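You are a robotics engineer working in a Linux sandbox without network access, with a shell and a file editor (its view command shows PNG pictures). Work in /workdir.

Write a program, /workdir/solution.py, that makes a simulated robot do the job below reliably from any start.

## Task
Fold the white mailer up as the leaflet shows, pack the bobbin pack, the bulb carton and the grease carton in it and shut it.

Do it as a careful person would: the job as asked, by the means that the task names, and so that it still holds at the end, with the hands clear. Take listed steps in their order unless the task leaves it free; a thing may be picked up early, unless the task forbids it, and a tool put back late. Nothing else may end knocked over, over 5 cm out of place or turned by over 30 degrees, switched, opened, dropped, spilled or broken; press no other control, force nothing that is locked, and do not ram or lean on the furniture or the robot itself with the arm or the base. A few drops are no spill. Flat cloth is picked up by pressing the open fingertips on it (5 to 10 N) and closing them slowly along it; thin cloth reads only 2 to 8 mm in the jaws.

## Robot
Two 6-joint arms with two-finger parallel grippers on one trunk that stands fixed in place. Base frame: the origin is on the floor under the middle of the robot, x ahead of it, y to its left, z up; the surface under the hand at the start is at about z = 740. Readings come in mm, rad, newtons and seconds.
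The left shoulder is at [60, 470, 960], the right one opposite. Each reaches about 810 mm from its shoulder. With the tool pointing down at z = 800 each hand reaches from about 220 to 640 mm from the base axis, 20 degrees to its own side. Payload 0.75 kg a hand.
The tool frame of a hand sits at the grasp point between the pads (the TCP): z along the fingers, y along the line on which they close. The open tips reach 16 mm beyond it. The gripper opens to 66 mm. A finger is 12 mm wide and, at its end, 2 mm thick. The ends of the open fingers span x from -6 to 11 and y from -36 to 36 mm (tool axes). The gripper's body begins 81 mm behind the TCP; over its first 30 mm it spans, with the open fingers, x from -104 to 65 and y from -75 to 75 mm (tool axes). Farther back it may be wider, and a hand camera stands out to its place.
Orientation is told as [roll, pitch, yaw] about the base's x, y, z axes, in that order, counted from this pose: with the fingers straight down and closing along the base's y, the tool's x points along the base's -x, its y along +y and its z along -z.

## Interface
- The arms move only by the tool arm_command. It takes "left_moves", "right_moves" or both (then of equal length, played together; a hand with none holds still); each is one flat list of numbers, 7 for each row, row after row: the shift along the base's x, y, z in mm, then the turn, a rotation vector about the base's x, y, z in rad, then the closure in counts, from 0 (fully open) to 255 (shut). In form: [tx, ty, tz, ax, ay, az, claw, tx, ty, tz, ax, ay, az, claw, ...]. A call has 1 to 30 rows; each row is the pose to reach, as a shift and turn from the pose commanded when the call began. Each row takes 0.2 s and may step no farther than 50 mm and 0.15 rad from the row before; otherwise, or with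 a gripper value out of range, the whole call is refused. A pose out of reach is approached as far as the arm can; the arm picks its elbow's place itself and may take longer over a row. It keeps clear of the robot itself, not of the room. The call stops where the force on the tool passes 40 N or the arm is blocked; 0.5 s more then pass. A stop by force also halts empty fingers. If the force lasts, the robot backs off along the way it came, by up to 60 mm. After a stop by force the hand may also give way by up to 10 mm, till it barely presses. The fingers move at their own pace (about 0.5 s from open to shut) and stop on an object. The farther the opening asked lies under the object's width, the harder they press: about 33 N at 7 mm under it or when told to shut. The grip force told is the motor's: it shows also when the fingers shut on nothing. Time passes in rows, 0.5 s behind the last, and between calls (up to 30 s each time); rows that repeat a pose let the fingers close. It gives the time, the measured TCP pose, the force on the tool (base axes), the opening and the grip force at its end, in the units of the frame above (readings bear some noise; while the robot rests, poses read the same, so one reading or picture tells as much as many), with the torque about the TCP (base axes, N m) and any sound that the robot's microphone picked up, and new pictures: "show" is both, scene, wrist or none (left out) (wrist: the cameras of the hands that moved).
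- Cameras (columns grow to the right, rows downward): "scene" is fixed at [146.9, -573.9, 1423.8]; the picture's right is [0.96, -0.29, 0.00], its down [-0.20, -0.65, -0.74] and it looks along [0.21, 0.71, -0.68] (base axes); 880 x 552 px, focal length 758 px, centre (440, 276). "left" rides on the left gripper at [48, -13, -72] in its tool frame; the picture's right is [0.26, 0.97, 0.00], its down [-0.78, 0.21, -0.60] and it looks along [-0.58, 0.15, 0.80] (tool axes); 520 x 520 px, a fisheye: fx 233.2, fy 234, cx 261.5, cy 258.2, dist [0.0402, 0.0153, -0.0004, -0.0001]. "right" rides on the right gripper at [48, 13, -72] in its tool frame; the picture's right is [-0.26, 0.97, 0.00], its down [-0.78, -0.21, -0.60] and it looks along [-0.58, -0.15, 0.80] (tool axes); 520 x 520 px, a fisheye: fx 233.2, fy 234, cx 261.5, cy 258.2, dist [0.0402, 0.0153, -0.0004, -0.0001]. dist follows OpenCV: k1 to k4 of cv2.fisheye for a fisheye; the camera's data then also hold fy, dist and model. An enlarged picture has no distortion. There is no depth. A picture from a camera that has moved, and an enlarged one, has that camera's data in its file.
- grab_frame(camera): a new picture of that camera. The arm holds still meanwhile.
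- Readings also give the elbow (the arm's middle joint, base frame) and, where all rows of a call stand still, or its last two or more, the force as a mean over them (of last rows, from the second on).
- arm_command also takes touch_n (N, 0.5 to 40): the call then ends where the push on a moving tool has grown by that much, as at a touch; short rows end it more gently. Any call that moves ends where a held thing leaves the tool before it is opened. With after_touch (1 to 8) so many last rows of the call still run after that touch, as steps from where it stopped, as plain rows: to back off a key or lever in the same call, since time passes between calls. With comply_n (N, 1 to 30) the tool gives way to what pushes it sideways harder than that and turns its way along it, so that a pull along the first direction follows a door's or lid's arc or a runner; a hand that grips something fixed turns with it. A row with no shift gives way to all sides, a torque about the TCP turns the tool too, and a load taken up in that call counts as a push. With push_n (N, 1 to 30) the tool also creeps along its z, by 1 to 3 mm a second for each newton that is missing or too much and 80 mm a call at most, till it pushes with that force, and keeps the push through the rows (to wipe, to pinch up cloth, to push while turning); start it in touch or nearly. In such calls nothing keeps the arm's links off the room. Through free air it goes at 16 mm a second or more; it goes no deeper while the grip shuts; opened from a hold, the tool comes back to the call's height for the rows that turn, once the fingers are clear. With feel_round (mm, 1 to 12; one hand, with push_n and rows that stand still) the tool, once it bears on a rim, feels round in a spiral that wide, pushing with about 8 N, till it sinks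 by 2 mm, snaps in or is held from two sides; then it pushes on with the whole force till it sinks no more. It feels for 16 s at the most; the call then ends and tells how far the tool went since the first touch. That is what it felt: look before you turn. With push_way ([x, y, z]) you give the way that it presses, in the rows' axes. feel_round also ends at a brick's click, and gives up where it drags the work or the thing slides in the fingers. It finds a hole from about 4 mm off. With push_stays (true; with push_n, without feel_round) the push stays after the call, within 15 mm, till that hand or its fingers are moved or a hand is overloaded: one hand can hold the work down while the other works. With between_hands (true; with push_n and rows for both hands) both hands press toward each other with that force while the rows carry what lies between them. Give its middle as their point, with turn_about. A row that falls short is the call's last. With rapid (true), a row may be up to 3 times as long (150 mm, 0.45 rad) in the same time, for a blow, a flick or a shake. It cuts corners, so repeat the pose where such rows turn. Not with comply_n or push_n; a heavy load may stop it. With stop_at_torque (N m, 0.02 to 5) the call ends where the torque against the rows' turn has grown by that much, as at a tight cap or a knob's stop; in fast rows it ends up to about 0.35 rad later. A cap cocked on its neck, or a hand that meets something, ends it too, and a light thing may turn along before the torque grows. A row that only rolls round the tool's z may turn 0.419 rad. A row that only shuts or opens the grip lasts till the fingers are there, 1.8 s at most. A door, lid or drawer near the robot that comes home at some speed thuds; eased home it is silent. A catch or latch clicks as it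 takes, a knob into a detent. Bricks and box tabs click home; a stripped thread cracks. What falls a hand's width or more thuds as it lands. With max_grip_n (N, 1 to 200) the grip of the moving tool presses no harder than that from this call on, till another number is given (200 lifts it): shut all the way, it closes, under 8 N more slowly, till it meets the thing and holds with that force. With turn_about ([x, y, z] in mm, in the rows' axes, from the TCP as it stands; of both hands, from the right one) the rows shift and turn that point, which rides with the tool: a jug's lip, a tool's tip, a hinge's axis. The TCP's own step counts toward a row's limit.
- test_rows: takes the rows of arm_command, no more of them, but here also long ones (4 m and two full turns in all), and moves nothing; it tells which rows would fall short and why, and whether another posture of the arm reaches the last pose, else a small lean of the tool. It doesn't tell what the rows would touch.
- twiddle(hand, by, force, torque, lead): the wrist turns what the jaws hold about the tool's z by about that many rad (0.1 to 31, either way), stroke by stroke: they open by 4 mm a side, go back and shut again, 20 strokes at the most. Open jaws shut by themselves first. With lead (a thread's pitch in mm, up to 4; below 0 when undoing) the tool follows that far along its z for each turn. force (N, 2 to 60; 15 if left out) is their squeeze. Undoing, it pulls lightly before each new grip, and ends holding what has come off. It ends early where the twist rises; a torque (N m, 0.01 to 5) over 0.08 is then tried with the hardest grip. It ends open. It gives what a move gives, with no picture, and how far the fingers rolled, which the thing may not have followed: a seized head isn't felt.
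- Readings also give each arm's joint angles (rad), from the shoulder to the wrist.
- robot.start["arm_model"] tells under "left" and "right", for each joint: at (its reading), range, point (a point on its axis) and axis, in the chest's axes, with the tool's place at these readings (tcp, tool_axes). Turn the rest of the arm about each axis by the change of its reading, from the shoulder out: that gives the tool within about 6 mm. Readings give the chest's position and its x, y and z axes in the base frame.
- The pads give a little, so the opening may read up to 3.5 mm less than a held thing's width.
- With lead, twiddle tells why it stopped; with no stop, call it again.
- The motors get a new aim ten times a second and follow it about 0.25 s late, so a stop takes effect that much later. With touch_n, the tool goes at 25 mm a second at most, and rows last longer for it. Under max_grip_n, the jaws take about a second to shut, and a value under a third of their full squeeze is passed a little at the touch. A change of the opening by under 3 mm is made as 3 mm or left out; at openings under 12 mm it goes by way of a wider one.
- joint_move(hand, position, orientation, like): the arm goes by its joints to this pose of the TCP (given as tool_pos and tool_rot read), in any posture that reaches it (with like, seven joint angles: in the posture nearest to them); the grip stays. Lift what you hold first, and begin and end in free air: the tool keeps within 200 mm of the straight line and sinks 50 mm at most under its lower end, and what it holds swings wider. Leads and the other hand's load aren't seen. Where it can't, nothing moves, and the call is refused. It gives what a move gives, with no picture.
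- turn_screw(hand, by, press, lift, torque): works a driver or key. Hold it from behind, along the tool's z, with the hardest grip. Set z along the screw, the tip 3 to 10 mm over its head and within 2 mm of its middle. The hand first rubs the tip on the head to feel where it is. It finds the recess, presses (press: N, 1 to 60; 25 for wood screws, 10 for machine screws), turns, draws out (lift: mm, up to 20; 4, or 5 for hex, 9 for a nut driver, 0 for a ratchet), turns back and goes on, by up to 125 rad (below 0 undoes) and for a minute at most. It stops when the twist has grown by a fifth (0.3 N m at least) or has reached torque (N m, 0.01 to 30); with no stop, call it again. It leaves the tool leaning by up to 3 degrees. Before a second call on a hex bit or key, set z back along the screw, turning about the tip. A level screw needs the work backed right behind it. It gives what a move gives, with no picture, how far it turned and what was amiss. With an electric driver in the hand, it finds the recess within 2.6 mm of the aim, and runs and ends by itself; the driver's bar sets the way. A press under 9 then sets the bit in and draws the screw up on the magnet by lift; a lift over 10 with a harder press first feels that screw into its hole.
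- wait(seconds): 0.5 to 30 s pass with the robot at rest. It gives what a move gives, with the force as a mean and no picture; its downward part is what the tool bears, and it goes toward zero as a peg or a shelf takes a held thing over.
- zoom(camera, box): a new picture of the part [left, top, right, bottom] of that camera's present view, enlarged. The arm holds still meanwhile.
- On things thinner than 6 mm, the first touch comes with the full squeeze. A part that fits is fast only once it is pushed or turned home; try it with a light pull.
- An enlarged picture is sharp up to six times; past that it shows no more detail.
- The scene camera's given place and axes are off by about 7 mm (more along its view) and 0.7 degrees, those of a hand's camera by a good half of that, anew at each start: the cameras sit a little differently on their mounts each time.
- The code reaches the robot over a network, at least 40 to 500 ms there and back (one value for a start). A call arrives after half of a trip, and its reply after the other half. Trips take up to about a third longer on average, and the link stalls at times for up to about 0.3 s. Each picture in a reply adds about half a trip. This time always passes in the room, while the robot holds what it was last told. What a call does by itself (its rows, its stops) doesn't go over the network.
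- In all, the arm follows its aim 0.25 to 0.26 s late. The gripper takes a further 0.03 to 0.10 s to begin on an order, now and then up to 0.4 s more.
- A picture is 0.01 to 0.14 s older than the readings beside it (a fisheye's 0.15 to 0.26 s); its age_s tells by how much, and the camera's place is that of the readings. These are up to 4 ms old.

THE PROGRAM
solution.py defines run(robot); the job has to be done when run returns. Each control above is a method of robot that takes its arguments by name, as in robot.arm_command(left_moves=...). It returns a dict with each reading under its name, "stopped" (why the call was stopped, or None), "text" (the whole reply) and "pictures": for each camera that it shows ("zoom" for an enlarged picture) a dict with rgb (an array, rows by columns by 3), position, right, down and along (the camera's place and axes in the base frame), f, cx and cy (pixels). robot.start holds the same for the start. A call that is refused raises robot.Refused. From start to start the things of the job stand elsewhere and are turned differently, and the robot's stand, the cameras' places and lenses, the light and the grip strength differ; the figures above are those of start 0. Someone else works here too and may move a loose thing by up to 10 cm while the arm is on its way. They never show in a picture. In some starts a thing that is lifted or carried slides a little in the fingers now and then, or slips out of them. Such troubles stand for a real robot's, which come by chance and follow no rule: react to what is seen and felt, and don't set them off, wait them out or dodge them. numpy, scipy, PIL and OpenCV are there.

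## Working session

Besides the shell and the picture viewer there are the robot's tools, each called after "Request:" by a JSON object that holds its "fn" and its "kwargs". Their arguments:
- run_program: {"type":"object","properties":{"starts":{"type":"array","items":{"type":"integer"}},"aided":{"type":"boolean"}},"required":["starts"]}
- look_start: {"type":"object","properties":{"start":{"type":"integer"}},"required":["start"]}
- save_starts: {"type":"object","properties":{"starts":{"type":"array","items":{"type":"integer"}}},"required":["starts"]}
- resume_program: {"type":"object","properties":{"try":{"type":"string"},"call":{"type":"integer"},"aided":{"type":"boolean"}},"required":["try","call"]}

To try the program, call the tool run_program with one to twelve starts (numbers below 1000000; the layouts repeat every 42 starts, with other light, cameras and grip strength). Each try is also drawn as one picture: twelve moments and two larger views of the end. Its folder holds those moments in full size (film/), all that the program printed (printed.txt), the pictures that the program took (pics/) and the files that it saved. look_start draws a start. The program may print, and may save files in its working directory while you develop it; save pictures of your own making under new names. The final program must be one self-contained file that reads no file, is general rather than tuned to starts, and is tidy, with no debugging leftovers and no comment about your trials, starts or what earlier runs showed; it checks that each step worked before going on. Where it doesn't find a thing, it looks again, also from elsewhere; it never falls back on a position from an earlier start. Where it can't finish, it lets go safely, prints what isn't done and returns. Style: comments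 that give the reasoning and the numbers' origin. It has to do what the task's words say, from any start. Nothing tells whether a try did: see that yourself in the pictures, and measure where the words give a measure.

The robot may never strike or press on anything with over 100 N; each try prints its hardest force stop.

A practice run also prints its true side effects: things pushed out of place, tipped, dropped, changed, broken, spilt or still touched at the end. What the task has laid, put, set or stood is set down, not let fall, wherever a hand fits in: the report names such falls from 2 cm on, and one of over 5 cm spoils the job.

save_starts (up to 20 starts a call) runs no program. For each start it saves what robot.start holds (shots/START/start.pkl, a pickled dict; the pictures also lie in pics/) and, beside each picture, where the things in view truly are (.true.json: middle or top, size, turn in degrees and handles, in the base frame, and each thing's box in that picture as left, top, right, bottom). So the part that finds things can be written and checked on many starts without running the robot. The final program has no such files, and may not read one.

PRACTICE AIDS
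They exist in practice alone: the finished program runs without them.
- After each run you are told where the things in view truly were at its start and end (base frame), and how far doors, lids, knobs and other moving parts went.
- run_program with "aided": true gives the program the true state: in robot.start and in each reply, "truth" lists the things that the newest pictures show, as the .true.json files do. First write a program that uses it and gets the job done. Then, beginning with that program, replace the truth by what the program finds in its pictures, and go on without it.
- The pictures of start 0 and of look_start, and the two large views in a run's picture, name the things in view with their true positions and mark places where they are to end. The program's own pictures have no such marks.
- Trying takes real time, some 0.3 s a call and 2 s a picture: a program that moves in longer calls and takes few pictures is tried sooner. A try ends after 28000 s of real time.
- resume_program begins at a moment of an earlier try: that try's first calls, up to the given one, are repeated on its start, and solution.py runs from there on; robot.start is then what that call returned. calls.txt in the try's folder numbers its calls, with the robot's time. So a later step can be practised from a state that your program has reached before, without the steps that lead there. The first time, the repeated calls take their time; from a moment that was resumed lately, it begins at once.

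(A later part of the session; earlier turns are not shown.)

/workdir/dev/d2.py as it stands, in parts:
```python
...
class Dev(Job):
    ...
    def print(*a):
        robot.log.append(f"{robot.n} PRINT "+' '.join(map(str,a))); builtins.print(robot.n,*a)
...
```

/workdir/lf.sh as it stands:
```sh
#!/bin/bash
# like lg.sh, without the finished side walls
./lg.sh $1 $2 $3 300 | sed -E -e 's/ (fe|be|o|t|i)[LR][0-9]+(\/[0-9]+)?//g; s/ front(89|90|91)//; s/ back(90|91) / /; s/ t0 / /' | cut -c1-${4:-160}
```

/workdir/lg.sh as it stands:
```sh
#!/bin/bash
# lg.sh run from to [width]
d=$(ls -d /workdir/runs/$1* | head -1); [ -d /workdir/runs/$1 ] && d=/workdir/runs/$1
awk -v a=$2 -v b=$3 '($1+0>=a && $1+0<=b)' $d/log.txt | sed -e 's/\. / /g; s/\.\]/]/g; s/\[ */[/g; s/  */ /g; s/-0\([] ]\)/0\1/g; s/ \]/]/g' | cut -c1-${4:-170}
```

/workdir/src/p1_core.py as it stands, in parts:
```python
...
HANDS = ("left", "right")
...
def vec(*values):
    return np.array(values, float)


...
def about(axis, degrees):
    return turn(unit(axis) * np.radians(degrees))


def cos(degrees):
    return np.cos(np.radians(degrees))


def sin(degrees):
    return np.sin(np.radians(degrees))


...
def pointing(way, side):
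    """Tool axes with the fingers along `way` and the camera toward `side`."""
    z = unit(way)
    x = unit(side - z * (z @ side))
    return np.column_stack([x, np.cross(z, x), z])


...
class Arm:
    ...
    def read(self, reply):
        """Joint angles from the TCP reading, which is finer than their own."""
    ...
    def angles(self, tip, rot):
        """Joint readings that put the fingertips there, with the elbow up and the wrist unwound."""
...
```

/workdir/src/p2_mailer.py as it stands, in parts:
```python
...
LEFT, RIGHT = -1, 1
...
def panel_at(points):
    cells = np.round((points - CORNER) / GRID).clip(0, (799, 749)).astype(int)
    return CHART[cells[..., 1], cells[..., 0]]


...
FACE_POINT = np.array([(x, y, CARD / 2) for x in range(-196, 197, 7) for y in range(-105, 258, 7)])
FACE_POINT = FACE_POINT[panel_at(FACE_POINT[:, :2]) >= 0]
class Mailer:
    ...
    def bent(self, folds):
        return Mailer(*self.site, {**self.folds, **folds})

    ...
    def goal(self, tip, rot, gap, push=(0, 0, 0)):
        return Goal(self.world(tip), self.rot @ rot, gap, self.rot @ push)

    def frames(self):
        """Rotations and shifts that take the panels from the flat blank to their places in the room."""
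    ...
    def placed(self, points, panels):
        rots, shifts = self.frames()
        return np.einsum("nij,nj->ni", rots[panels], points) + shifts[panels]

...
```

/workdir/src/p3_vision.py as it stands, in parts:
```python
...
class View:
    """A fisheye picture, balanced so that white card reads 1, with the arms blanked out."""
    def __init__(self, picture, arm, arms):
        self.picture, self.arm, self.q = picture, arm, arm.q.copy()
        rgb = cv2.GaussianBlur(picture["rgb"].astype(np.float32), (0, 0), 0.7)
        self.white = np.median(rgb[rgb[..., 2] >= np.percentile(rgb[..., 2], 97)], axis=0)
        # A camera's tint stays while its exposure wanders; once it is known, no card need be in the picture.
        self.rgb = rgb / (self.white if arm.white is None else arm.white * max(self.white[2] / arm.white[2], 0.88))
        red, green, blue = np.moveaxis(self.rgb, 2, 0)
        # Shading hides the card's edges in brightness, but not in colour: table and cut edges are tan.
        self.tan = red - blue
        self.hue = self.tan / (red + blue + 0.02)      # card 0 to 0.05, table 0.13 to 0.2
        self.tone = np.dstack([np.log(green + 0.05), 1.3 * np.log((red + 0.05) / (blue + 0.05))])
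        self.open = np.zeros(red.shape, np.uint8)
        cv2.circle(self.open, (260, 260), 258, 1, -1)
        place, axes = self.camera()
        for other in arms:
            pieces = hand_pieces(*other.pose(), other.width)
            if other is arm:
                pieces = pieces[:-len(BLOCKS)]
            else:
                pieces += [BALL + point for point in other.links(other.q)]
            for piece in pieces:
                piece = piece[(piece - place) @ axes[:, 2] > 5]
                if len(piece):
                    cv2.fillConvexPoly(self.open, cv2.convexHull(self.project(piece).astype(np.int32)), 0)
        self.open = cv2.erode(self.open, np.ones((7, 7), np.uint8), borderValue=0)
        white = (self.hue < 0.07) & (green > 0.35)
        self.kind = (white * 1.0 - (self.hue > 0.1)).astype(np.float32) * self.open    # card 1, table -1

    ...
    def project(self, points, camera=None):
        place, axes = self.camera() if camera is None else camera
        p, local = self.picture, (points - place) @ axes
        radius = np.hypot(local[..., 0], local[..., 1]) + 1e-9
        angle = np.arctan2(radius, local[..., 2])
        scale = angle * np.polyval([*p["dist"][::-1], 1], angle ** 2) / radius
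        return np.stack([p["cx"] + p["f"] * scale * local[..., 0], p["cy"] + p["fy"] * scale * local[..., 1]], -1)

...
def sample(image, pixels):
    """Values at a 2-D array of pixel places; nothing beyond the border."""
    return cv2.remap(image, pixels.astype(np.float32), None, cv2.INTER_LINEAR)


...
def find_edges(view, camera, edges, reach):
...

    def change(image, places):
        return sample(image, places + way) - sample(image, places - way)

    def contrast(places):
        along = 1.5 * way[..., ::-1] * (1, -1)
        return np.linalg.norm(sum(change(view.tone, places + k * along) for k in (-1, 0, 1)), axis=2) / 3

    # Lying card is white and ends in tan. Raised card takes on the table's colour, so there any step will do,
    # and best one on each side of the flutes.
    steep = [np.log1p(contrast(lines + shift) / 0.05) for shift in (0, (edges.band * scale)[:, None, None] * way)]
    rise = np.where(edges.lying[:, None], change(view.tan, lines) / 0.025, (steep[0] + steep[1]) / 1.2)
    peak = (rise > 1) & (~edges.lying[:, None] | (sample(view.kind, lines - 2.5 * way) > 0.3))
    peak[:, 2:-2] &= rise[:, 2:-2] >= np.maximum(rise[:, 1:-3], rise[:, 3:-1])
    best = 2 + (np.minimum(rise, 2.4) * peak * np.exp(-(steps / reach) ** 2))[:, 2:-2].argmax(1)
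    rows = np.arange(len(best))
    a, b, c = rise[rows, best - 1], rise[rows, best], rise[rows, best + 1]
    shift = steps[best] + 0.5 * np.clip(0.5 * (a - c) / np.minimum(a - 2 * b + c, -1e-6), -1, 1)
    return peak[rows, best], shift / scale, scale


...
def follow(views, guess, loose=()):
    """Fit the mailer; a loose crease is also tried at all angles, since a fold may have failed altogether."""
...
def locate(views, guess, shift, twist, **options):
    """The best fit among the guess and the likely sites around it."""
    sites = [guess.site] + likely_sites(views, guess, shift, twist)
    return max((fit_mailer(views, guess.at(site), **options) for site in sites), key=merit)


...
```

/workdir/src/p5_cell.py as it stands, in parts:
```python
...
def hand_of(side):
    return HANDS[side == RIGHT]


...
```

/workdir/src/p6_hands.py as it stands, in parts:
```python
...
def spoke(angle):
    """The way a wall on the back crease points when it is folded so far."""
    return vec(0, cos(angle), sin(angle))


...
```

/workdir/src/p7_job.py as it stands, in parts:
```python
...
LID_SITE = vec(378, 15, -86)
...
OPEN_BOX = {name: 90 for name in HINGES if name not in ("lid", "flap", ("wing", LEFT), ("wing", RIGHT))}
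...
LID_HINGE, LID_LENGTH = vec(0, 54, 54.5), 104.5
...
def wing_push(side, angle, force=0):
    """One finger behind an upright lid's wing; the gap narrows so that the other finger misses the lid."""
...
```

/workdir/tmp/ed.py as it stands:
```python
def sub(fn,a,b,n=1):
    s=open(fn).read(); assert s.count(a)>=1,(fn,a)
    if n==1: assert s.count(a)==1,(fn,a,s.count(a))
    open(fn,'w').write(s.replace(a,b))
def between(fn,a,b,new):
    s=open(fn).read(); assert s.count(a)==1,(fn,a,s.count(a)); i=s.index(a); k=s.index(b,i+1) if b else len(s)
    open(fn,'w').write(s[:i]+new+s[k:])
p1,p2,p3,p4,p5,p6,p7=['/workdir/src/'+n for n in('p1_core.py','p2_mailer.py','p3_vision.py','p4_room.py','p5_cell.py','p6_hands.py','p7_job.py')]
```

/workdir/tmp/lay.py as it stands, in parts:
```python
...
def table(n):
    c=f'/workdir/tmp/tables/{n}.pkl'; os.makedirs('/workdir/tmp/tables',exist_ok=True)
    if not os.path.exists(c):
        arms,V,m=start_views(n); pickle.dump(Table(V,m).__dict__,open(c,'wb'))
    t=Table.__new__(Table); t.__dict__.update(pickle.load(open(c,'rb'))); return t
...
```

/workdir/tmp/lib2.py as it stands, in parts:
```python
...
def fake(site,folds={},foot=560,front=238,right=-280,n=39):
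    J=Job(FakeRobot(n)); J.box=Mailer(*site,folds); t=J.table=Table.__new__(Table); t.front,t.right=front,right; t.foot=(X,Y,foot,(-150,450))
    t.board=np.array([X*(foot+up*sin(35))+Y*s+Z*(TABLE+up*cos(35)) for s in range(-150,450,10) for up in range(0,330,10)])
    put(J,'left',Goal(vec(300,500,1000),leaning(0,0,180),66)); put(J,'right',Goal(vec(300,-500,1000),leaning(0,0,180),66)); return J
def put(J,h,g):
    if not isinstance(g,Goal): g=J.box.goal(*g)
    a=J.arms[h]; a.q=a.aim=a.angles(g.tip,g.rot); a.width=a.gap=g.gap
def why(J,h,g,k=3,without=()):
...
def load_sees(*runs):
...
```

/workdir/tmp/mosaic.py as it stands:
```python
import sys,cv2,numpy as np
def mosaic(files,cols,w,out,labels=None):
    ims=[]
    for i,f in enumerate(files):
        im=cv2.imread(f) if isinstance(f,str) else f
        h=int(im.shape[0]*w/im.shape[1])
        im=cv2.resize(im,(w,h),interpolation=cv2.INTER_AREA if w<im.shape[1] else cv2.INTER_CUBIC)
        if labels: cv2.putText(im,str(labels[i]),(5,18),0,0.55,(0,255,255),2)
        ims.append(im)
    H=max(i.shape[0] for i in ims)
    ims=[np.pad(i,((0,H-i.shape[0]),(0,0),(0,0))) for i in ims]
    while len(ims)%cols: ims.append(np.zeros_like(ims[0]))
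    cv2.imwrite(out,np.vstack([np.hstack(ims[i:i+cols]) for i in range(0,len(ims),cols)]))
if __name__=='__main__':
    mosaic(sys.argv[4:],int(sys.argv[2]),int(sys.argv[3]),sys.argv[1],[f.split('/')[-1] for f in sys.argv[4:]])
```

View /workdir/tmp/m.png

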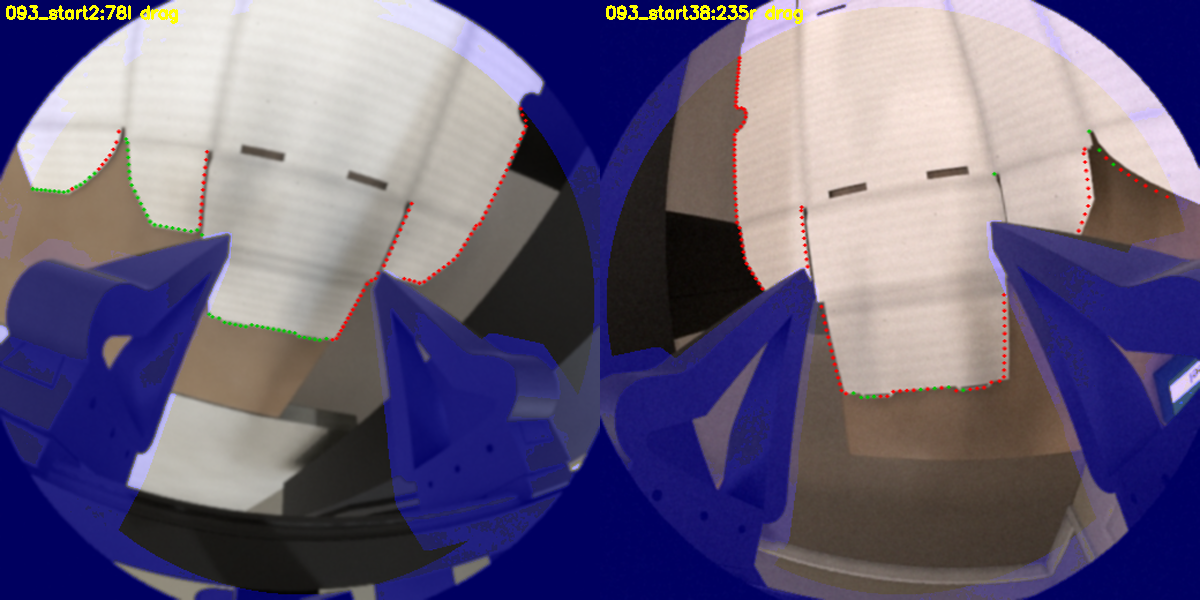

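```bash
cd /workdir/tmp && cat > t31.py <<'E'
from lib2 import *
for r in sys.argv[1:]:
  out={'left':[], 'right':[]}
  for e in load_sees(r):
    for v in e['V']:
        m=e['T']; P=FACE_POINT; pn=panel_at(P[:,:2]); rots,sh_=m.frames(); keep=rots[pn][:,2,2]>.95
        if m.folds['outer',1]>20: continue
        W=m.placed(P[keep],pn[keep]); u=v.project(W); ok=sample(v.open,u[None])[0]>0
        if ok.sum()<50: continue
        h=sample(v.hue,u[None])[0][ok]; g=sample(v.rgb[...,1].copy(),u[None])[0][ok]
        out[v.arm.name].append((e['n'],np.median(h),np.percentile(h,85),np.median(g)))
  for h,o in out.items():
    o=np.array(o); print(r,h,e['cal'][h][2],'hue med',np.percentile(o[:,1],[0,50,100]).round(3).tolist(),'p85',np.percentile(o[:,2],[0,50,100]).round(3).tolist(),'g',np.percentile(o[:,3],[0,50,100]).round(2).tolist())
E
python3 t31.py 093_start38 093_start2 093_start0 093_start7 093_start1 093_start4; grep -n "" ../runs/093_start38/log.txt | sed -n '/ 142 /,/ 187 /p' | grep -E "portray|withdraw" | cut -c1-90 | tail -22; sed -n 1,58p ../src/p4_room.py
```

```text
093_start38 left [254.8 254.8 250.4] hue med [-0.001, 0.02, 0.041] p85 [0.014, 0.043, 0.049] g [0.87, 0.98, 1.0]
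093_start38 right [254.5 251.1 237.7] hue med [0.008, 0.05, 0.07] p85 [0.031, 0.075, 0.086] g [0.84, 0.99, 1.01]
093_start2 left [252.1 253.2 248.3] hue med [0.006, 0.02, 0.12] p85 [0.019, 0.038, 0.181] g [0.36, 0.92, 0.98]
093_start2 right [254.9 254.8 254.9] hue med [0.0, 0.031, 0.043] p85 [0.013, 0.048, 0.059] g [0.86, 0.95, 1.01]
093_start0 left [248.6 240.5 226.6] hue med [-0.034, 0.011, 0.106] p85 [0.008, 0.03, 0.165] g [0.34, 0.88, 0.96]
093_start0 right [254.8 254.8 254.3] hue med [0.002, 0.021, 0.03] p85 [0.024, 0.034, 0.051] g [0.79, 0.93, 0.99]
093_start7 left [241.  236.2 228. ] hue med [0.008, 0.018, 0.106] p85 [0.019, 0.034, 0.16] g [0.34, 0.87, 0.95]
093_start7 right [254.8 254.3 246.7] hue med [-0.005, 0.03, 0.041] p85 [0.033, 0.04, 0.063] g [0.81, 0.89, 0.97]
093_start1 left [238.2 239.6 226.1] hue med [0.005, 0.016, 0.117] p85 [0.019, 0.034, 0.164] g [0.36, 0.9, 0.98]
093_start1 right [241.1 237.4 233.1] hue med [0.009, 0.03, 0.037] p85 [0.033, 0.042, 0.062] g [0.71, 0.89, 0.99]
093_start4 left [231.6 238.6 234.7] hue med [0.009, 0.013, 0.105] p85 [0.015, 0.031, 0.163] g [0.33, 0.86, 0.96]
093_start4 right [254.4 246.7 237.2] hue med [-0.005, 0.024, 0.038] p85 [0.024, 0.041, 0.057] g [0.74, 0.91, 0.98]


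# ---------------------------------------------------------------- the table and the cartons

CELL = 4
GROUND = np.stack(np.meshgrid(np.arange(120, 900, CELL), np.arange(-480, 620, CELL), TABLE, indexing="ij"), -1)[:, :, 0]
SLAB = (181, 838)                # the robot's own plate reaches this far forward and this high
BOARD = (35, 330)                # the leaflet leans back by so many degrees and is so tall


class Table:
    """The table's front and right edges and the foot of the leaflet, from views of the whole top."""

    def __init__(self, views, mailer):
        covered = cv2.dilate((panel_at(mailer.local(GROUND)[..., :2]) >= 0).astype(np.uint8), np.ones((7, 7)))
        charts = []
        for view in views:
            pixels = view.project(GROUND)
            red, green, blue = np.moveaxis(sample(view.rgb, pixels) + 0.01, 2, 0)
            seen = (sample(view.open, pixels) > 0) & (covered == 0)
            charts.append(np.where(seen, np.log(red * red / (green * blue)), np.nan))
        # The top's redness is above 0.4; floor and walls lie at least 0.12 lower, white paper 0.3 lower.
        charts, xs, ys = np.array(charts), GROUND[:, 0, 0], GROUND[0, :, 1]
        self.right = self.edge(charts[:, (xs > mailer.site[0] - 50) & (xs < 700)].swapaxes(1, 2), ys, mailer.site[1])
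        self.front = self.edge(charts[:, :, (ys > self.right + 15) & (ys < 350)], xs, mailer.site[0])
        self.find_leaflet(charts)

    @staticmethod
    def edge(charts, places, start):
        """Going down the charts' rows from `start`: the first that is table on one side only."""
        inner, outer = charts[:, 4:], charts[:, :-4]
        asked = (inner > 0.3) & np.isfinite(outer)
        share = ((inner - outer > 0.06) & asked).sum((0, 2)) / np.maximum(asked.sum((0, 2)), 40)
        rows = np.flatnonzero((share > 0.6) & (places[2:-2] < start))
        return places[2:-2][rows[rows > rows[-1] - 5]].mean() if len(rows) else places[0]

    def find_leaflet(self, charts):
        """Its foot is the longest straight border with table before it and paper behind it."""
        near, far = charts[:, :-4], charts[:, 4:]
        border = GROUND[2:-2][((near > 0.3) & (near < 1) & (far < 0.4 * near) & (far > -0.15)).any(0)]
        border = border[border[:, 1] > self.right]
        votes = []
        for yaw in range(-45, 46):
            counts = np.convolve(np.histogram(border @ about(Z, yaw)[:, 0], np.arange(0, 1200, 4))[0], np.ones(3), "same")
            votes.append((counts.max(), yaw, 4 * counts.argmax() + 2))
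        count, yaw, far = max(votes)
        self.board = np.zeros((0, 3))
        self.foot = None
        if count > 100:                  # three cells deep and over 130 mm long
            back, along, _ = about(Z, yaw).T
            ends = np.percentile(border[np.abs(border @ back - far) < 6] @ along, (1, 99)) + (-8, 8)
            self.foot = back, along, far, ends
            self.board = np.array([back * (far + up * sin(BOARD[0])) + along * s + Z * (TABLE + up * cos(BOARD[0]))
                                   for s in np.arange(*ends, 10) for up in range(0, BOARD[1], 10)])

    def before_leaflet(self, points):
        """How far points on the table are from the leaflet and the stand behind it."""
        if self.foot is None:
```

```bash
cd /workdir/tmp && cat > t32.py <<'E'
from lib2 import *
def crest2(side,gap=0,lid=0,flap=0,x=42,r=28,lean=68):
    crease = LID_HINGE + LID_LENGTH * spoke(90 + lid); folded = about(X, lid + flap)
    return crease + folded @ (side * x, 0, r), folded @ pointing(-vec(side * sin(lean), 0, cos(lean)), Z), gap
for site in [LID_SITE,vec(378,60,-86),vec(378,100,-90)]:
  print(site)
  J=fake(site,{**OPEN_BOX,('wing',RIGHT):88},foot=620)
  for lean in (68,80):
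    for flap in (0,70,100,130):
      J.box=J.box.bent({'flap':flap}); g=crest2(LEFT,0,0,flap,r=32,lean=lean)
      try: q=np.degrees(J.arms['left'].angles(*J.box.goal(*g)[:2])).round()
      except Unfinished: q=None
      w=why(J,'left',g,6); print('  L',lean,flap,q,' | '.join(x for x in w.split(' | ') if 'flap' not in x)[:110])
J=fake(LID_SITE,{**OPEN_BOX,('wing',RIGHT):88,('wing',LEFT):88},foot=620)
for lean in (68,80):
  for lid,flap,gap in ((0,72,22),(0,72,30),(0,0,0),(28,72,0),(56,72,0),(56,54,0),(32,70,22)):
      J.box=J.box.bent({'flap':flap,'lid':lid}); g=crest2(RIGHT,gap,lid,flap,r=28,lean=lean)
      try: q=np.degrees(J.arms['right'].angles(*J.box.goal(*g)[:2])).round()
      except Unfinished: q=None
      w=why(J,'right',g,6); print('  R',lean,lid,flap,gap,q,' | '.join(x for x in w.split(' | ') if 'flap' not in x)[:110])
E
python3 t32.py
```

```text
[378.  15. -86.]
  L 68 0 [ 30.  26. 105.  94.  50.  55.] f-@22-lid:28 | q5:37 | f+@43-(wing,-1):40 | limit:46 | span:90
  L 68 70 [ 41.  27. 125. 151.  57. -58.] limit:25 | f+@22-lid:27 | f+@43-(wing,-1):30 | q5:45 | rail@90-(top,-1):60
  L 68 100 [ 41.  37. 124. 156.  76. -92.] f+@56-(wing,-1):18 | limit:20 | f+@32-lid:23 | rail@90-(outer,-1):26 | rail@90-(top,-1):28
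  L 68 130 [  38.   48.  116.  151.   90. -120.] f+@56-(wing,-1):-0 | eye@88-(outer,-1):8 | eye@88-(top,-1):10 | f+@32-lid:11 | eye@88-(front ear,-1):13
  L 80 0 [ 29.  30. 107. 109.  61.  40.] f-@32-lid:20 | f+@56-(wing,-1):27 | limit:41 | q5:49 | d405@110-(outer,-1):84
  L 80 70 [ 35.  32. 119. 133.  66. -49.] f+@66-(wing,-1):16 | f+@32-lid:19 | limit:40 | q5:54 | rail@90-(outer,-1):55
  L 80 100 [ 35.  38. 119. 137.  74. -84.] f+@66-(wing,-1):3 | f+@32-lid:16 | limit:34 | rail@90-(outer,-1):36 | rail@90-(top,-1):38
  L 80 130 [  34.   44.  114.  135.   81. -114.] f+@66-(wing,-1):-6 | f+@32-lid:6 | limit:27 | eye@88-(outer,-1):28 | eye@88-(top,-1):30
[378.  60. -86.]
  L 68 0 [ 25.  23. 110.  92.  54.  52.] f-@22-lid:28 | f+@43-(wing,-1):40 | q5:42 | limit:49 | f+@-0-(back ear,-1):99
  L 68 70 [ 34.  24. 131. 145.  62. -57.] f+@22-lid:27 | f+@43-(wing,-1):30 | limit:32 | q5:50 | rail@90-(top,-1):60
  L 68 100 [ 35.  36. 130. 150.  81. -92.] f+@56-(wing,-1):18 | f+@32-lid:23 | rail@90-(outer,-1):26 | limit:26 | rail@90-(top,-1):28
  L 68 130 [  32.   47.  122.  144.   95. -121.] f+@56-(wing,-1):-0 | eye@88-(outer,-1):8 | eye@88-(top,-1):10 | f+@32-lid:11 | eye@88-(front ear,-1):13
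  L 80 0 [ 23.  28. 112. 105.  65.  39.] f-@32-lid:20 | f+@56-(wing,-1):27 | limit:44 | q5:53 | d405@110-(outer,-1):84
  L 80 70 [ 28.  29. 125. 127.  70. -50.] f+@66-(wing,-1):16 | f+@32-lid:19 | limit:42 | rail@90-(outer,-1):55 | rail@90-(top,-1):56
  L 80 100 [ 29.  36. 124. 131.  78. -85.] f+@66-(wing,-1):3 | f+@32-lid:16 | limit:36 | rail@90-(outer,-1):36 | rail@90-(top,-1):38
  L 80 130 [  27.   43.  119.  129.   85. -115.] f+@66-(wing,-1):-6 | f+@32-lid:6 | eye@88-(outer,-1):28 | limit:29 | eye@88-(top,-1):30
[378. 100. -90.]
  L 68 0 [ 19.  23. 109.  85.  62.  52.] f+@22-lid:28 | f+@43-(wing,-1):40 | limit:49 | q5:50 | f+@-0-(back ear,-1):99
  L 68 70 [ 25.  24. 132. 131.  66. -53.] f+@22-lid:27 | f+@43-(wing,-1):30 | limit:46 | q5:54 | rail@90-(top,-1):60
  L 68 100 [ 26.  35. 131. 137.  84. -90.] f+@56-(wing,-1):18 | f+@32-lid:23 | rail@90-(outer,-1):26 | rail@90-(top,-1):28 | rail@90-(front ear,-1):31
  L 68 130 [  24.   47.  123.  132.   97. -120.] f+@56-(wing,-1):-0 | eye@88-(outer,-1):8 | eye@88-(top,-1):10 | f+@32-lid:11 | eye@88-(front ear,-1):13
  L 80 0 [ 17.  29. 111.  97.  71.  41.] f+@32-lid:20 | f+@56-(wing,-1):27 | limit:43 | q5:60 | d405@110-(outer,-1):84
  L 80 70 [ 20.  29. 125. 116.  74. -47.] f+@66-(wing,-1):16 | f+@32-lid:19 | limit:43 | rail@90-(outer,-1):55 | rail@90-(top,-1):56
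  L 80 100 [ 21.  36. 124. 119.  82. -82.] f+@66-(wing,-1):3 | f+@32-lid:16 | limit:36 | rail@90-(outer,-1):36 | rail@90-(top,-1):38
  L 80 130 [  20.   43.  119.  118.   88. -113.] f+@66-(wing,-1):-6 | f+@32-lid:6 | eye@88-(outer,-1):28 | limit:29 | eye@88-(top,-1):30
  R 68 0 72 22 [ 40.  32. 115. 139.  56. -52.] f-@32-(wing,1):4 | f-@22-lid:25 | limit:38 | q5:44 | rail@90-(top,1):56
  R 68 0 72 30 [ 40.  32. 115. 139.  56. -52.] f-@32-(wing,1):2 | f-@22-lid:26 | limit:38 | q5:44 | rail@90-(top,1):56
  R 68 0 0 0 [32. 33. 92. 86. 55. 62.] f+@22-lid:24 | f-@32-(wing,1):37 | limit:38 | q5:42 | span:66
  R 68 28 72 0 [ 45.  40. 122. 152.  77. -91.] f-@32-(wing,1):10 | f-@22-lid:23 | limit:24 | rail@90-(outer,1):26 | rail@90-(top,1):29
  R 68 56 72 0 [  47.   55.  117.  151.   96. -122.] rail@120-table:-18 | f-@54-front:9 | f-@56-(outer,1):9 | f-@32-(wing,1):10 | f-@56-(top,1):10
  R 68 56 54 0 [  49.   49.  123.  156.   90. -105.] rail@120-table:-3 | f-@32-(wing,1):17 | motor@240-slab:18 | limit:20 | f-@22-lid:23
  R 68 32 70 22 [ 46.  41. 122. 153.  79. -93.] f-@32-(wing,1):4 | limit:23 | f-@22-lid:25 | rail@90-(outer,1):27 | rail@90-(front ear,1):30
  R 80 0 72 22 [ 35.  37. 107. 123.  65. -43.] f-@32-(wing,1):1 | f-@32-lid:18 | limit:34 | q5:53 | rail@90-(outer,1):54
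  R 80 0 72 30 [ 35.  37. 107. 123.  65. -43.] f-@32-(wing,1):-0 | f-@32-lid:20 | limit:34 | q5:53 | rail@90-(outer,1):54
  R 80 0 0 0 [ 31.  38.  94. 101.  63.  48.] f+@32-lid:17 | f-@43-(wing,1):29 | limit:34 | q5:51 | span:70
  R 80 28 72 0 [ 39.  40. 116. 133.  75. -83.] f-@32-(wing,1):4 | f-@32-lid:15 | limit:31 | rail@90-(outer,1):33 | rail@90-(top,1):36
  R 80 56 72 0 [  42.   50.  116.  136.   86. -118.] rail@120-table:-4 | f-@32-(wing,1):4 | f-@54-(outer,1):11 | f-@54-(top,1):11 | f-@43-front:12
  R 80 56 54 0 [  43.   47.  119.  138.   83. -100.] rail@120-table:5 | f-@32-(wing,1):11 | f-@32-lid:16 | f-@54-(top,1):23 | f-@56-front:24
  R 80 32 70 22 [ 40.  41. 117. 134.  76. -86.] f-@32-(wing,1):2 | f-@32-lid:19 | limit:31 | rail@90-(outer,1):32 | f-@56-(top,1):36
```

```bash
cd /workdir/tmp && cat > t32.py <<'E'
from lib2 import *
def crest2(side,gap=0,lid=0,flap=0,x=42,r=28,lean=68):
    crease = LID_HINGE + LID_LENGTH * spoke(90 + lid); folded = about(X, lid + flap)
    return crease + folded @ (side * x, 0, r), folded @ pointing(-vec(side * sin(lean), 0, cos(lean)), Z), gap
J=fake(LID_SITE,{**OPEN_BOX,('wing',RIGHT):88,('wing',LEFT):88},foot=620)
for side in (RIGHT,):
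 h=hand_of(side)
 for x,r,lean in ((42,28,68),(46,32,60),(44,30,50),(36,32,50),(36,32,42),(26,32,50)):
  print(x,r,lean)
  for lid,flap,gap in ((0,0,36),(0,104,0),(48,58,0),(28,58,30)):
      J.box=J.box.bent({'flap':flap,'lid':lid}); g=crest2(side,gap,lid,flap,x,r,lean)
      try: q=np.degrees(J.arms[h].angles(*J.box.goal(*g)[:2])).round()
      except Unfinished: q=None
      w=why(J,h,g,5); print('  ',lid,flap,q,' | '.join(x for x in w.split(' | ') if 'flap' not in x)[:90])
print('deep left')
for x,r,lean in ((0,16,68),(10,20,68),(-10,18,62),(25,22,45),(30,20,35)):
      J.box=J.box.bent({'flap':0,'lid':0,('wing',LEFT):0}); g=crest2(LEFT,0,0,0,-x,r,lean); put(J,'left',g); w=why(J,'left',g,5)
      print(x,r,lean,np.degrees(J.arms['left'].q).round(),' | '.join(x for x in w.split(' | ') if 'flap' not in x)[:90],[ [s for s in why(J,'right',wing_push(RIGHT,a),30).split(' | ') if 'other' in s][0] for a in (0,90,150)])
E
python3 t32.py
```

```text
42 28 68
   0 0 [32. 33. 92. 86. 55. 62.] f-@22-lid:31 | f-@32-(wing,1):37 | limit:38 | q5:42
   0 104 [ 40.  42. 113. 146.  74. -89.] f-@32-(wing,1):-2 | f-@32-lid:18 | rail@90-(outer,1):24 | rail@90-(top,1):27
   48 58 [  48.   45.  123.  155.   86. -100.] rail@120-table:13 | f-@32-(wing,1):16 | limit:20 | f-@22-lid:23
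   28 58 [ 45.  35. 123. 151.  69. -76.] f-@32-(wing,1):8 | limit:25 | f-@22-lid:28 | rail@90-(outer,1):39
46 32 60
   0 0 [33. 31. 89. 74. 52. 74.] f+@22-lid:37 | q5:39 | limit:41 | f-@22-(wing,1):45
   0 104 [ 44.  42. 117. 159.  77. -94.] f-@32-(wing,1):1 | limit:17 | rail@90-(outer,1):19 | rail@90-(top,1):21
   48 58 [  53.   46.  126.  169.   90. -102.] motor@240-slab:-1 | limit:7 | rail@120-table:8 | f-@22-(wing,1):25
   28 58 [ 50.  33. 127. 165.  69. -82.] limit:10 | f-@32-(wing,1):14 | motor@240-slab:32 | f-@22-lid:34
44 30 50
   0 0 [36. 30. 84. 57. 51. 90.] q5:38 | f-@22-lid:39 | limit:42 | f-@22-(wing,1):48
   0 104 [ 50.  43. 117. 175.  79. -99.] limit:0 | f-@32-(wing,1):2 | rail@90-(outer,1):5 | rail@90-(top,1):7
   48 58 [  60.   48.  125. -175.   93. -103.] motor@240-slab:-29 | limit:0 | rail@120-table:5 | f-@32-(wing,1):27
   28 58 None UNREACHABLE
36 32 50
   0 0 [37. 31. 82. 56. 51. 91.] q5:38 | f-@22-lid:41 | limit:41 | f-@22-(wing,1):51
   0 104 None UNREACHABLE
   48 58 [  61.   48.  123. -174.   92. -103.] arm@300-slab:-29 | limit:1 | rail@120-table:4 | f-@43-(wing,1):26
   28 58 None UNREACHABLE
36 32 42
   0 0 [ 39.  32.  77.  43.  53. 104.] limit:40 | q5:41 | span:43 | f-@22-lid:44
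   0 104 [  56.   44.  116. -171.   80. -103.] rail@100-(outer,1):-8 | rail@90-(top,1):-7 | rail@90-(inner,1):-5 | rail@100-(front ear,1)
   48 58 [  67.   50.  121. -161.   93. -104.] arm@300-slab:-52 | rail@120-table:1 | limit:15 | f-@32-(wing,1):31
   28 58 [  63.   33.  125. -161.   66.  -94.] arm@300-slab:12 | limit:15 | f-@32-(wing,1):22 | rail@90-(outer,1):41
26 32 50
   0 0 [38. 32. 81. 56. 50. 93.] q5:38 | limit:40 | f+@22-lid:41 | span:48
   0 104 None UNREACHABLE
   48 58 [  62.   49.  122. -173.   90. -104.] arm@300-slab:-30 | limit:2 | rail@120-table:4 | rail@90-(outer,1):24
   28 58 [  59.   34.  124. -175.   66.  -89.] limit:1 | motor@240-slab:16 | f-@43-(wing,1):18 | rail@90-(outer,1):31
deep left
0 16 68 [35. 31. 99. 97. 46. 55.] f-@56-lid:9 | d405@110-(wing,-1):10 | q5:34 | limit:41 ['f+@-0-other:99', 'f+@22-other:85', 'f+@22-other:64']
10 20 68 [36. 32. 97. 96. 46. 57.] d405@110-(wing,-1):3 | f+@56-lid:13 | q5:33 | limit:40 ['f+@22-other:94', 'f+@22-other:78', 'f+@22-other:59']
-10 18 62 [35. 29. 98. 86. 43. 65.] f-@22-lid:16 | d405@110-(wing,-1):27 | q5:31 | limit:43 ['f+@-0-other:99', 'f+@22-other:95', 'f+@22-other:74']
25 22 45 [ 42.  31.  81.  47.  43. 107.] f+@22-lid:28 | q5:30 | d405@110-(wing,-1):33 | limit:40 ['f+@22-other:86', 'f+@56-other:69', 'f+@56-other:46']
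30 20 35 [ 44.  35.  70.  29.  51. 124.] f-@22-lid:30 | span:34 | limit:37 | q5:39 ['f+@22-other:81', 'f+@56-other:63', 'f+@56-other:40']
```

```bash
cd /workdir && python3 tmp/brief.py 093_start4 0 510 | cut -c1-400; python3 tmp/brief.py 093_start7 0 420| cut -c1-300; ./lf.sh 093_start4 227 360 120 | grep -E "drag|unhold" | grep -v SEE | awk '{printf "%s %s %s %s %s|", $1,$3,$4,$5,$10" "$11" "$12} END{print ""}' | cut -c1-2600
```

```text
## 093_start4

0 ==0 the things: (54 cal [ 350.9 273.6 -109.4] [ 2.9 -0.4 -0.4] 0.73 [18])
54 ==1 blank out: (146 cal [313.7 116.5 -90.1] [ 1.7 -0.5 -0.1] 0.73 [18, 14])
146 ==2 back wall: 177:wL90 184:wL52,back42
188 ==3 front wall: <224 front_wall 0,-1,-1 feL-0/-10 feR1/-10> 227:front87,feL-10,feR-10
227 ==4 back wall: <230 drag 3,-0,-1 feL-0/-10 feR0/-10> <240 drag 1,-0,-0 feL-0/-10 feR0/-10> <242 drag 1,-0,-0 feL-0/-10 feR-0/-10> <248 drag -0,-0,-0 feL-0/-10 feR-0/-10> <250 drag 1,0,-1 feL-0/-10 feR-0/-10> <256 drag 2,0,-1 feL-0/-10> <258 drag 1,0,-1 feL-0/-10> <264 drag 0,0,-0 feL-0/-10> <266 drag 1,0,-0 feL-0/-10> <275 drag 0,-0,-0 feL-0/-10> <282 lift_back_wall 2,-1,-1 feL-0/-10> <291 lif
294 ==5 back wall: <295 drag 1,0,-1 feL-0/-10> <301 drag 0,-0,-1 feL-0/-10> <303 drag 1,0,-1 feL-0/-10> <309 drag 0,-0,-1 feL-0/-10> <311 drag 0,-1,-1 feL-0/-10> <319 drag -1,0,0 feL-0/-10> <321 drag 0,1,-0 feL-0/-10> <327 drag 0,-0,-0 feL-0/-10> <329 drag 0,0,-0 feL-0/-10> <337 drag -0,0,-0 feL-0/-10> 357:wL41,back88,front78,beR-13,beL-13
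357 ==6 left ears: 394:back79,front82,feL85,beL83
394 ==7 right ears: 419:feR83,beR85
419 ==8 side wall: (460 click, click) 462:back85,front88,feR89,beR89,oR89,tR89,iR90
463 ==9 side wall: <480 square_lid 0,0,-0 feR80/90> <486 roll_wall -4,1,-1 feR80/90> (499 click, click) 502:wL0,back90,feL90,beL90,oL90,tL80,iL99
507 ==10 bobbin pack:
## 093_start7

0 ==0 the things: (57 cal [277.3 103.8 -97.5] [ 6.3 -2.2 -0.5] 0.57 [18])
57 ==1 blank out: (131 cal [289.4 111. -88.1] [ 6.4 -3. -0.1] 0.59 [18, 14])
131 ==2 back wall: 168:wL89 175:wL52,back39
179 ==3 front wall: <214 front_wall 3,-3,-2 feL-1/-11> 217:front88,feL-11,feR-8
217 ==4 back wall: <220 drag 2,-1,-1 feL-1/-11> <228 drag 2,-0,-1 feL-1/-11> <233 lift_back_wall 1,-1,-1 feL-1/-11> <242 lift_back_wall 1,0,-0 feL-1/-11> 245:back61,beR-5
245 ==5 back wall: <259 press_back_wall 2,-2,-0 wL55/41> 262:wL41,back88,front78,beR-13,beL-13
262 ==6 left ears: <265 drag 1,0,0 wL55/41> <274 drag 2,-1,-1 wL55/41> <279 ear 1,-2,-0 wL55/41> <286 ear 1,-1,-0 wL55/41> <289 ear 2,-1,-0 wL55/41> <295 ear 1,-1,-0 wL55/41> 298:back80,front82,feL85,beL84
298 ==7 right ears: <304 ear 1,0,-1 wL55/41> <311 ear 1,0,-1 wL55/41> <314 ear 0,0,-1 wL55/41> <320 ear 1,-0,-1 wL55/41> 323:feR81,beR87
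323 ==8 side wall: <326 grab -0,-0,-0 wL55/41> <339 square_lid 2,-1,0 wL55/42> <345 roll_wall 0,-4,-0 wL55/42> (358 click, click) 361:back88,front88,feR90,oR90,tR81,iR98
362 ==9 side wall: <367 grab -1,-0,-1 wL55/42> (406 click, click) 408:wL0,feL90,beL90,oL90,tL87,iL92
413 ==10 bobbin pack:
227 r[128.7 -1.7 24.2] [-2 -2 1]|230 r[122.2 1.4 56.7] [-2 -2 1]|236 r[123.9 -58.6 6] [-70 6 5]|237 r[121.1 -67.9 6.1] [-79 9 5]|238 r[120 -70.6 6.2] [-81 10 5]|239 r[124.4 3.5 5.8] [8 2 -2]|240 r[125.6 2.1 54.5] [8 1 -3]|242 r[122.2 -0.1 56.4] [-1 1 0]|246 r[123.7 1.3 6.2] [0 0 0]|247 r[123.1 2.5 6.1] [9 1 -3]|248 r[123.5 1 55.1] [9 0 -3]|250 r[121.7 3.2 57.9] [0 0 0]|254 r[124.6 2.1 6] [-1 2 1]|255 r[124.8 3.4 5.9] [9 2 -3]|256 r[126.4 2.7 54.9] [9 0 -3]|258 r[121.6 -0.1 56.4] [-1 0 1]|262 r[124.3 1.3 5.9] [0 1 1]|263 r[124.2 1.5 5.9] [10 1 -3]|264 r[125.5 0.6 54.4] [10 -1 -4]|266 r[123.4 2.9 56.4] [0 0 0]|270 r[124.8 0 5.9] [1 4 0]|271 r[124.6 0.2 5.7] [1 4 0]|272 r[124.6 0.3 5.6] [1 4 0]|273 r[123.9 0.7 5.8] [1 4 0]|274 r[125.3 1.7 6.1] [12 3 -3]|275 r[128 -2.3 52] [11 1 -4]|294 r[120.5 0.7 20.6] [-1 -2 0]|295 r[123.8 0 54.6] [-1 -2 0]|299 r[124.2 2.2 6] [0 2 1]|300 r[124.4 2.5 6] [11 2 -4]|301 r[125.6 2.1 55] [11 0 -4]|303 r[123.1 2.6 56.1] [0 0 1]|307 r[124.4 1.5 6.1] [-1 1 1]|308 r[124.2 1.8 6] [11 1 -4]|309 r[124.8 -0.5 54.8] [11 0 -4]|311 r[122.2 1.6 57.1] [0 0 1]|317 r[124.4 2.1 5.9] [-1 2 1]|318 r[125.4 1.7 5.8] [10 1 -4]|319 r[127.1 2.1 54.9] [10 0 -4]|321 r[121.6 1 56.8] [1 0 0]|325 r[124.4 1.6 6.1] [1 2 2]|326 r[124 1.6 5.9] [11 3 -3]|327 r[125.9 0.3 53.6] [10 1 -4]|329 r[124.6 -1.4 54.7] [0 0 0]|335 r[124.7 1.9 6] [0 2 0]|336 r[123.9 3.1 5.9] [11 3 -4]|337 r[126.3 1.9 53] [10 1 -4]|357 r[147.2 -2.2 25] [-2 -1 0]|360 r[123.8 1.6 56.2] [-2 -1 0]|
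```

```bash
cd /workdir && cp -r src tmp/src_bak3 && python3 - <<'E'
exec(open('tmp/ed.py').read())
sub(p3,"""        self.white = np.median(rgb[rgb[..., 2] >= np.percentile(rgb[..., 2], 97)], axis=0)
""","""        unclipped = rgb[rgb.max(2) < 250]
        self.white = np.median(unclipped[unclipped[:, 2] >= np.percentile(unclipped[:, 2], 97)], axis=0)
""")
sub(p3,"""    rise = np.where(edges.lying[:, None], change(view.tan, lines) / 0.025, (steep[0] + steep[1]) / 1.2)
""","""    ending = np.maximum(change(view.tan, lines) / 0.025, -change(view.green, lines) / 0.14)
    rise = np.where(edges.lying[:, None], ending, (steep[0] + steep[1]) / 1.2)
""")
sub(p3,"""        self.tan = red - blue
""","""        self.tan, self.green = red - blue, green.copy()
""")
sub(p3,"""    # Lying card is white and ends in tan. Raised card""","""    # Lying card is white and ends in tan, or in the dark beyond the table. Raised card""")
E
cd tmp && cat > t30.py <<'E'
from lib2 import *
import lib2
for r in sys.argv[1:]:
  E=load_sees(r)
  if os.environ.get('W'):
    W={h:np.median([v.white for e in E for v in e['V'] if v.arm.name==h and e['n']<240],axis=0) for h in HANDS}
    print('#',r,W,{h:E[-1]['cal'][h][2] for h in HANDS})
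    for e in E:
      for i,v in enumerate(e['V']):
        o=v.open; q=v.arm.q; v.arm.white=W[v.arm.name]; v.arm.q=v.q; n=View(v.picture,v.arm,[]); n.open=o; n.kind=n.kind*o; v.arm.q=q; e['V'][i]=n
  for e in E:
    if e['tag']=='review': continue
    k=e['k']; f=locate(e['V'],e['G'],k['search'],k['search']/2) if k.get('search') else follow(e['V'],e['G'],k.get('loose',()))
    err=f.mailer.site-e['T'].site; h,t=f.hits.sum(),f.tries.sum()
    print(e['run'][-7:],e['n'],e['tag'],''.join(v.arm.name[0] for v in e['V']),int(h),int(t),round(h/max(t,1),2),*err.round(1))
E
cat a.txt b.txt | sed 's/\[/ /g; s/\]/ /g' > old.txt; export W=1; (python3 t30.py 093_start38 093_start0 093_start2 > a.txt & python3 t30.py 093_start4 093_start7 093_start1 > b.txt; wait); cat a.txt b.txt > new.txt; grep '#' new.txt; grep -v '#' new.txt | awk '$7<0.62 || $5<45' | cut -c1-110; for f in old new; do grep -v '#' $f.txt | awk '{k=$3; if ($8*$8<100) {n[k]++; a[k]+=$8*$8; b[k]+=$9*$9; c[k]+=$10*$10; r[k]+=$7}} END{for(k in n) printf "%s %.2f %.1f %.1f %.1f\n",k,r[k]/n[k],sqrt(a[k]/n[k]),sqrt(b[k]/n[k]),sqrt(c[k]/n[k])}' | sort > $f.s; done; paste old.s new.s
```

```text
Still running in the background as job /tmp/bash_jobs.1000/6a1813133a33 (pid 11426).
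```

```bash
cd /workdir; ls; cat /tmp/bash_jobs.1000/6a1813133a33/stdout | tail -80; cat /tmp/bash_jobs.1000/6a1813133a33/rc; wc -l src/*.py
```

```text
b.sh
c.sh
dev
lf.sh
lg.sh
pics
runs
shots
solution.py
src
start0
tmp
   363 src/p1_core.py
   123 src/p2_mailer.py
   260 src/p3_vision.py
   150 src/p4_room.py
   244 src/p5_cell.py
   378 src/p6_hands.py
   601 src/p7_job.py
    17 src/p8_run.py
  2136 totalcat: /tmp/bash_jobs.1000/6a1813133a33/rc: No such file or directory
Shell command timed out.
Tool interaction exceeded 880.0 seconds.
```

```bash
cd /workdir; cat src/p7_job.py
```

```text
(no output)
```

```bash

```

```text
(no output)
```

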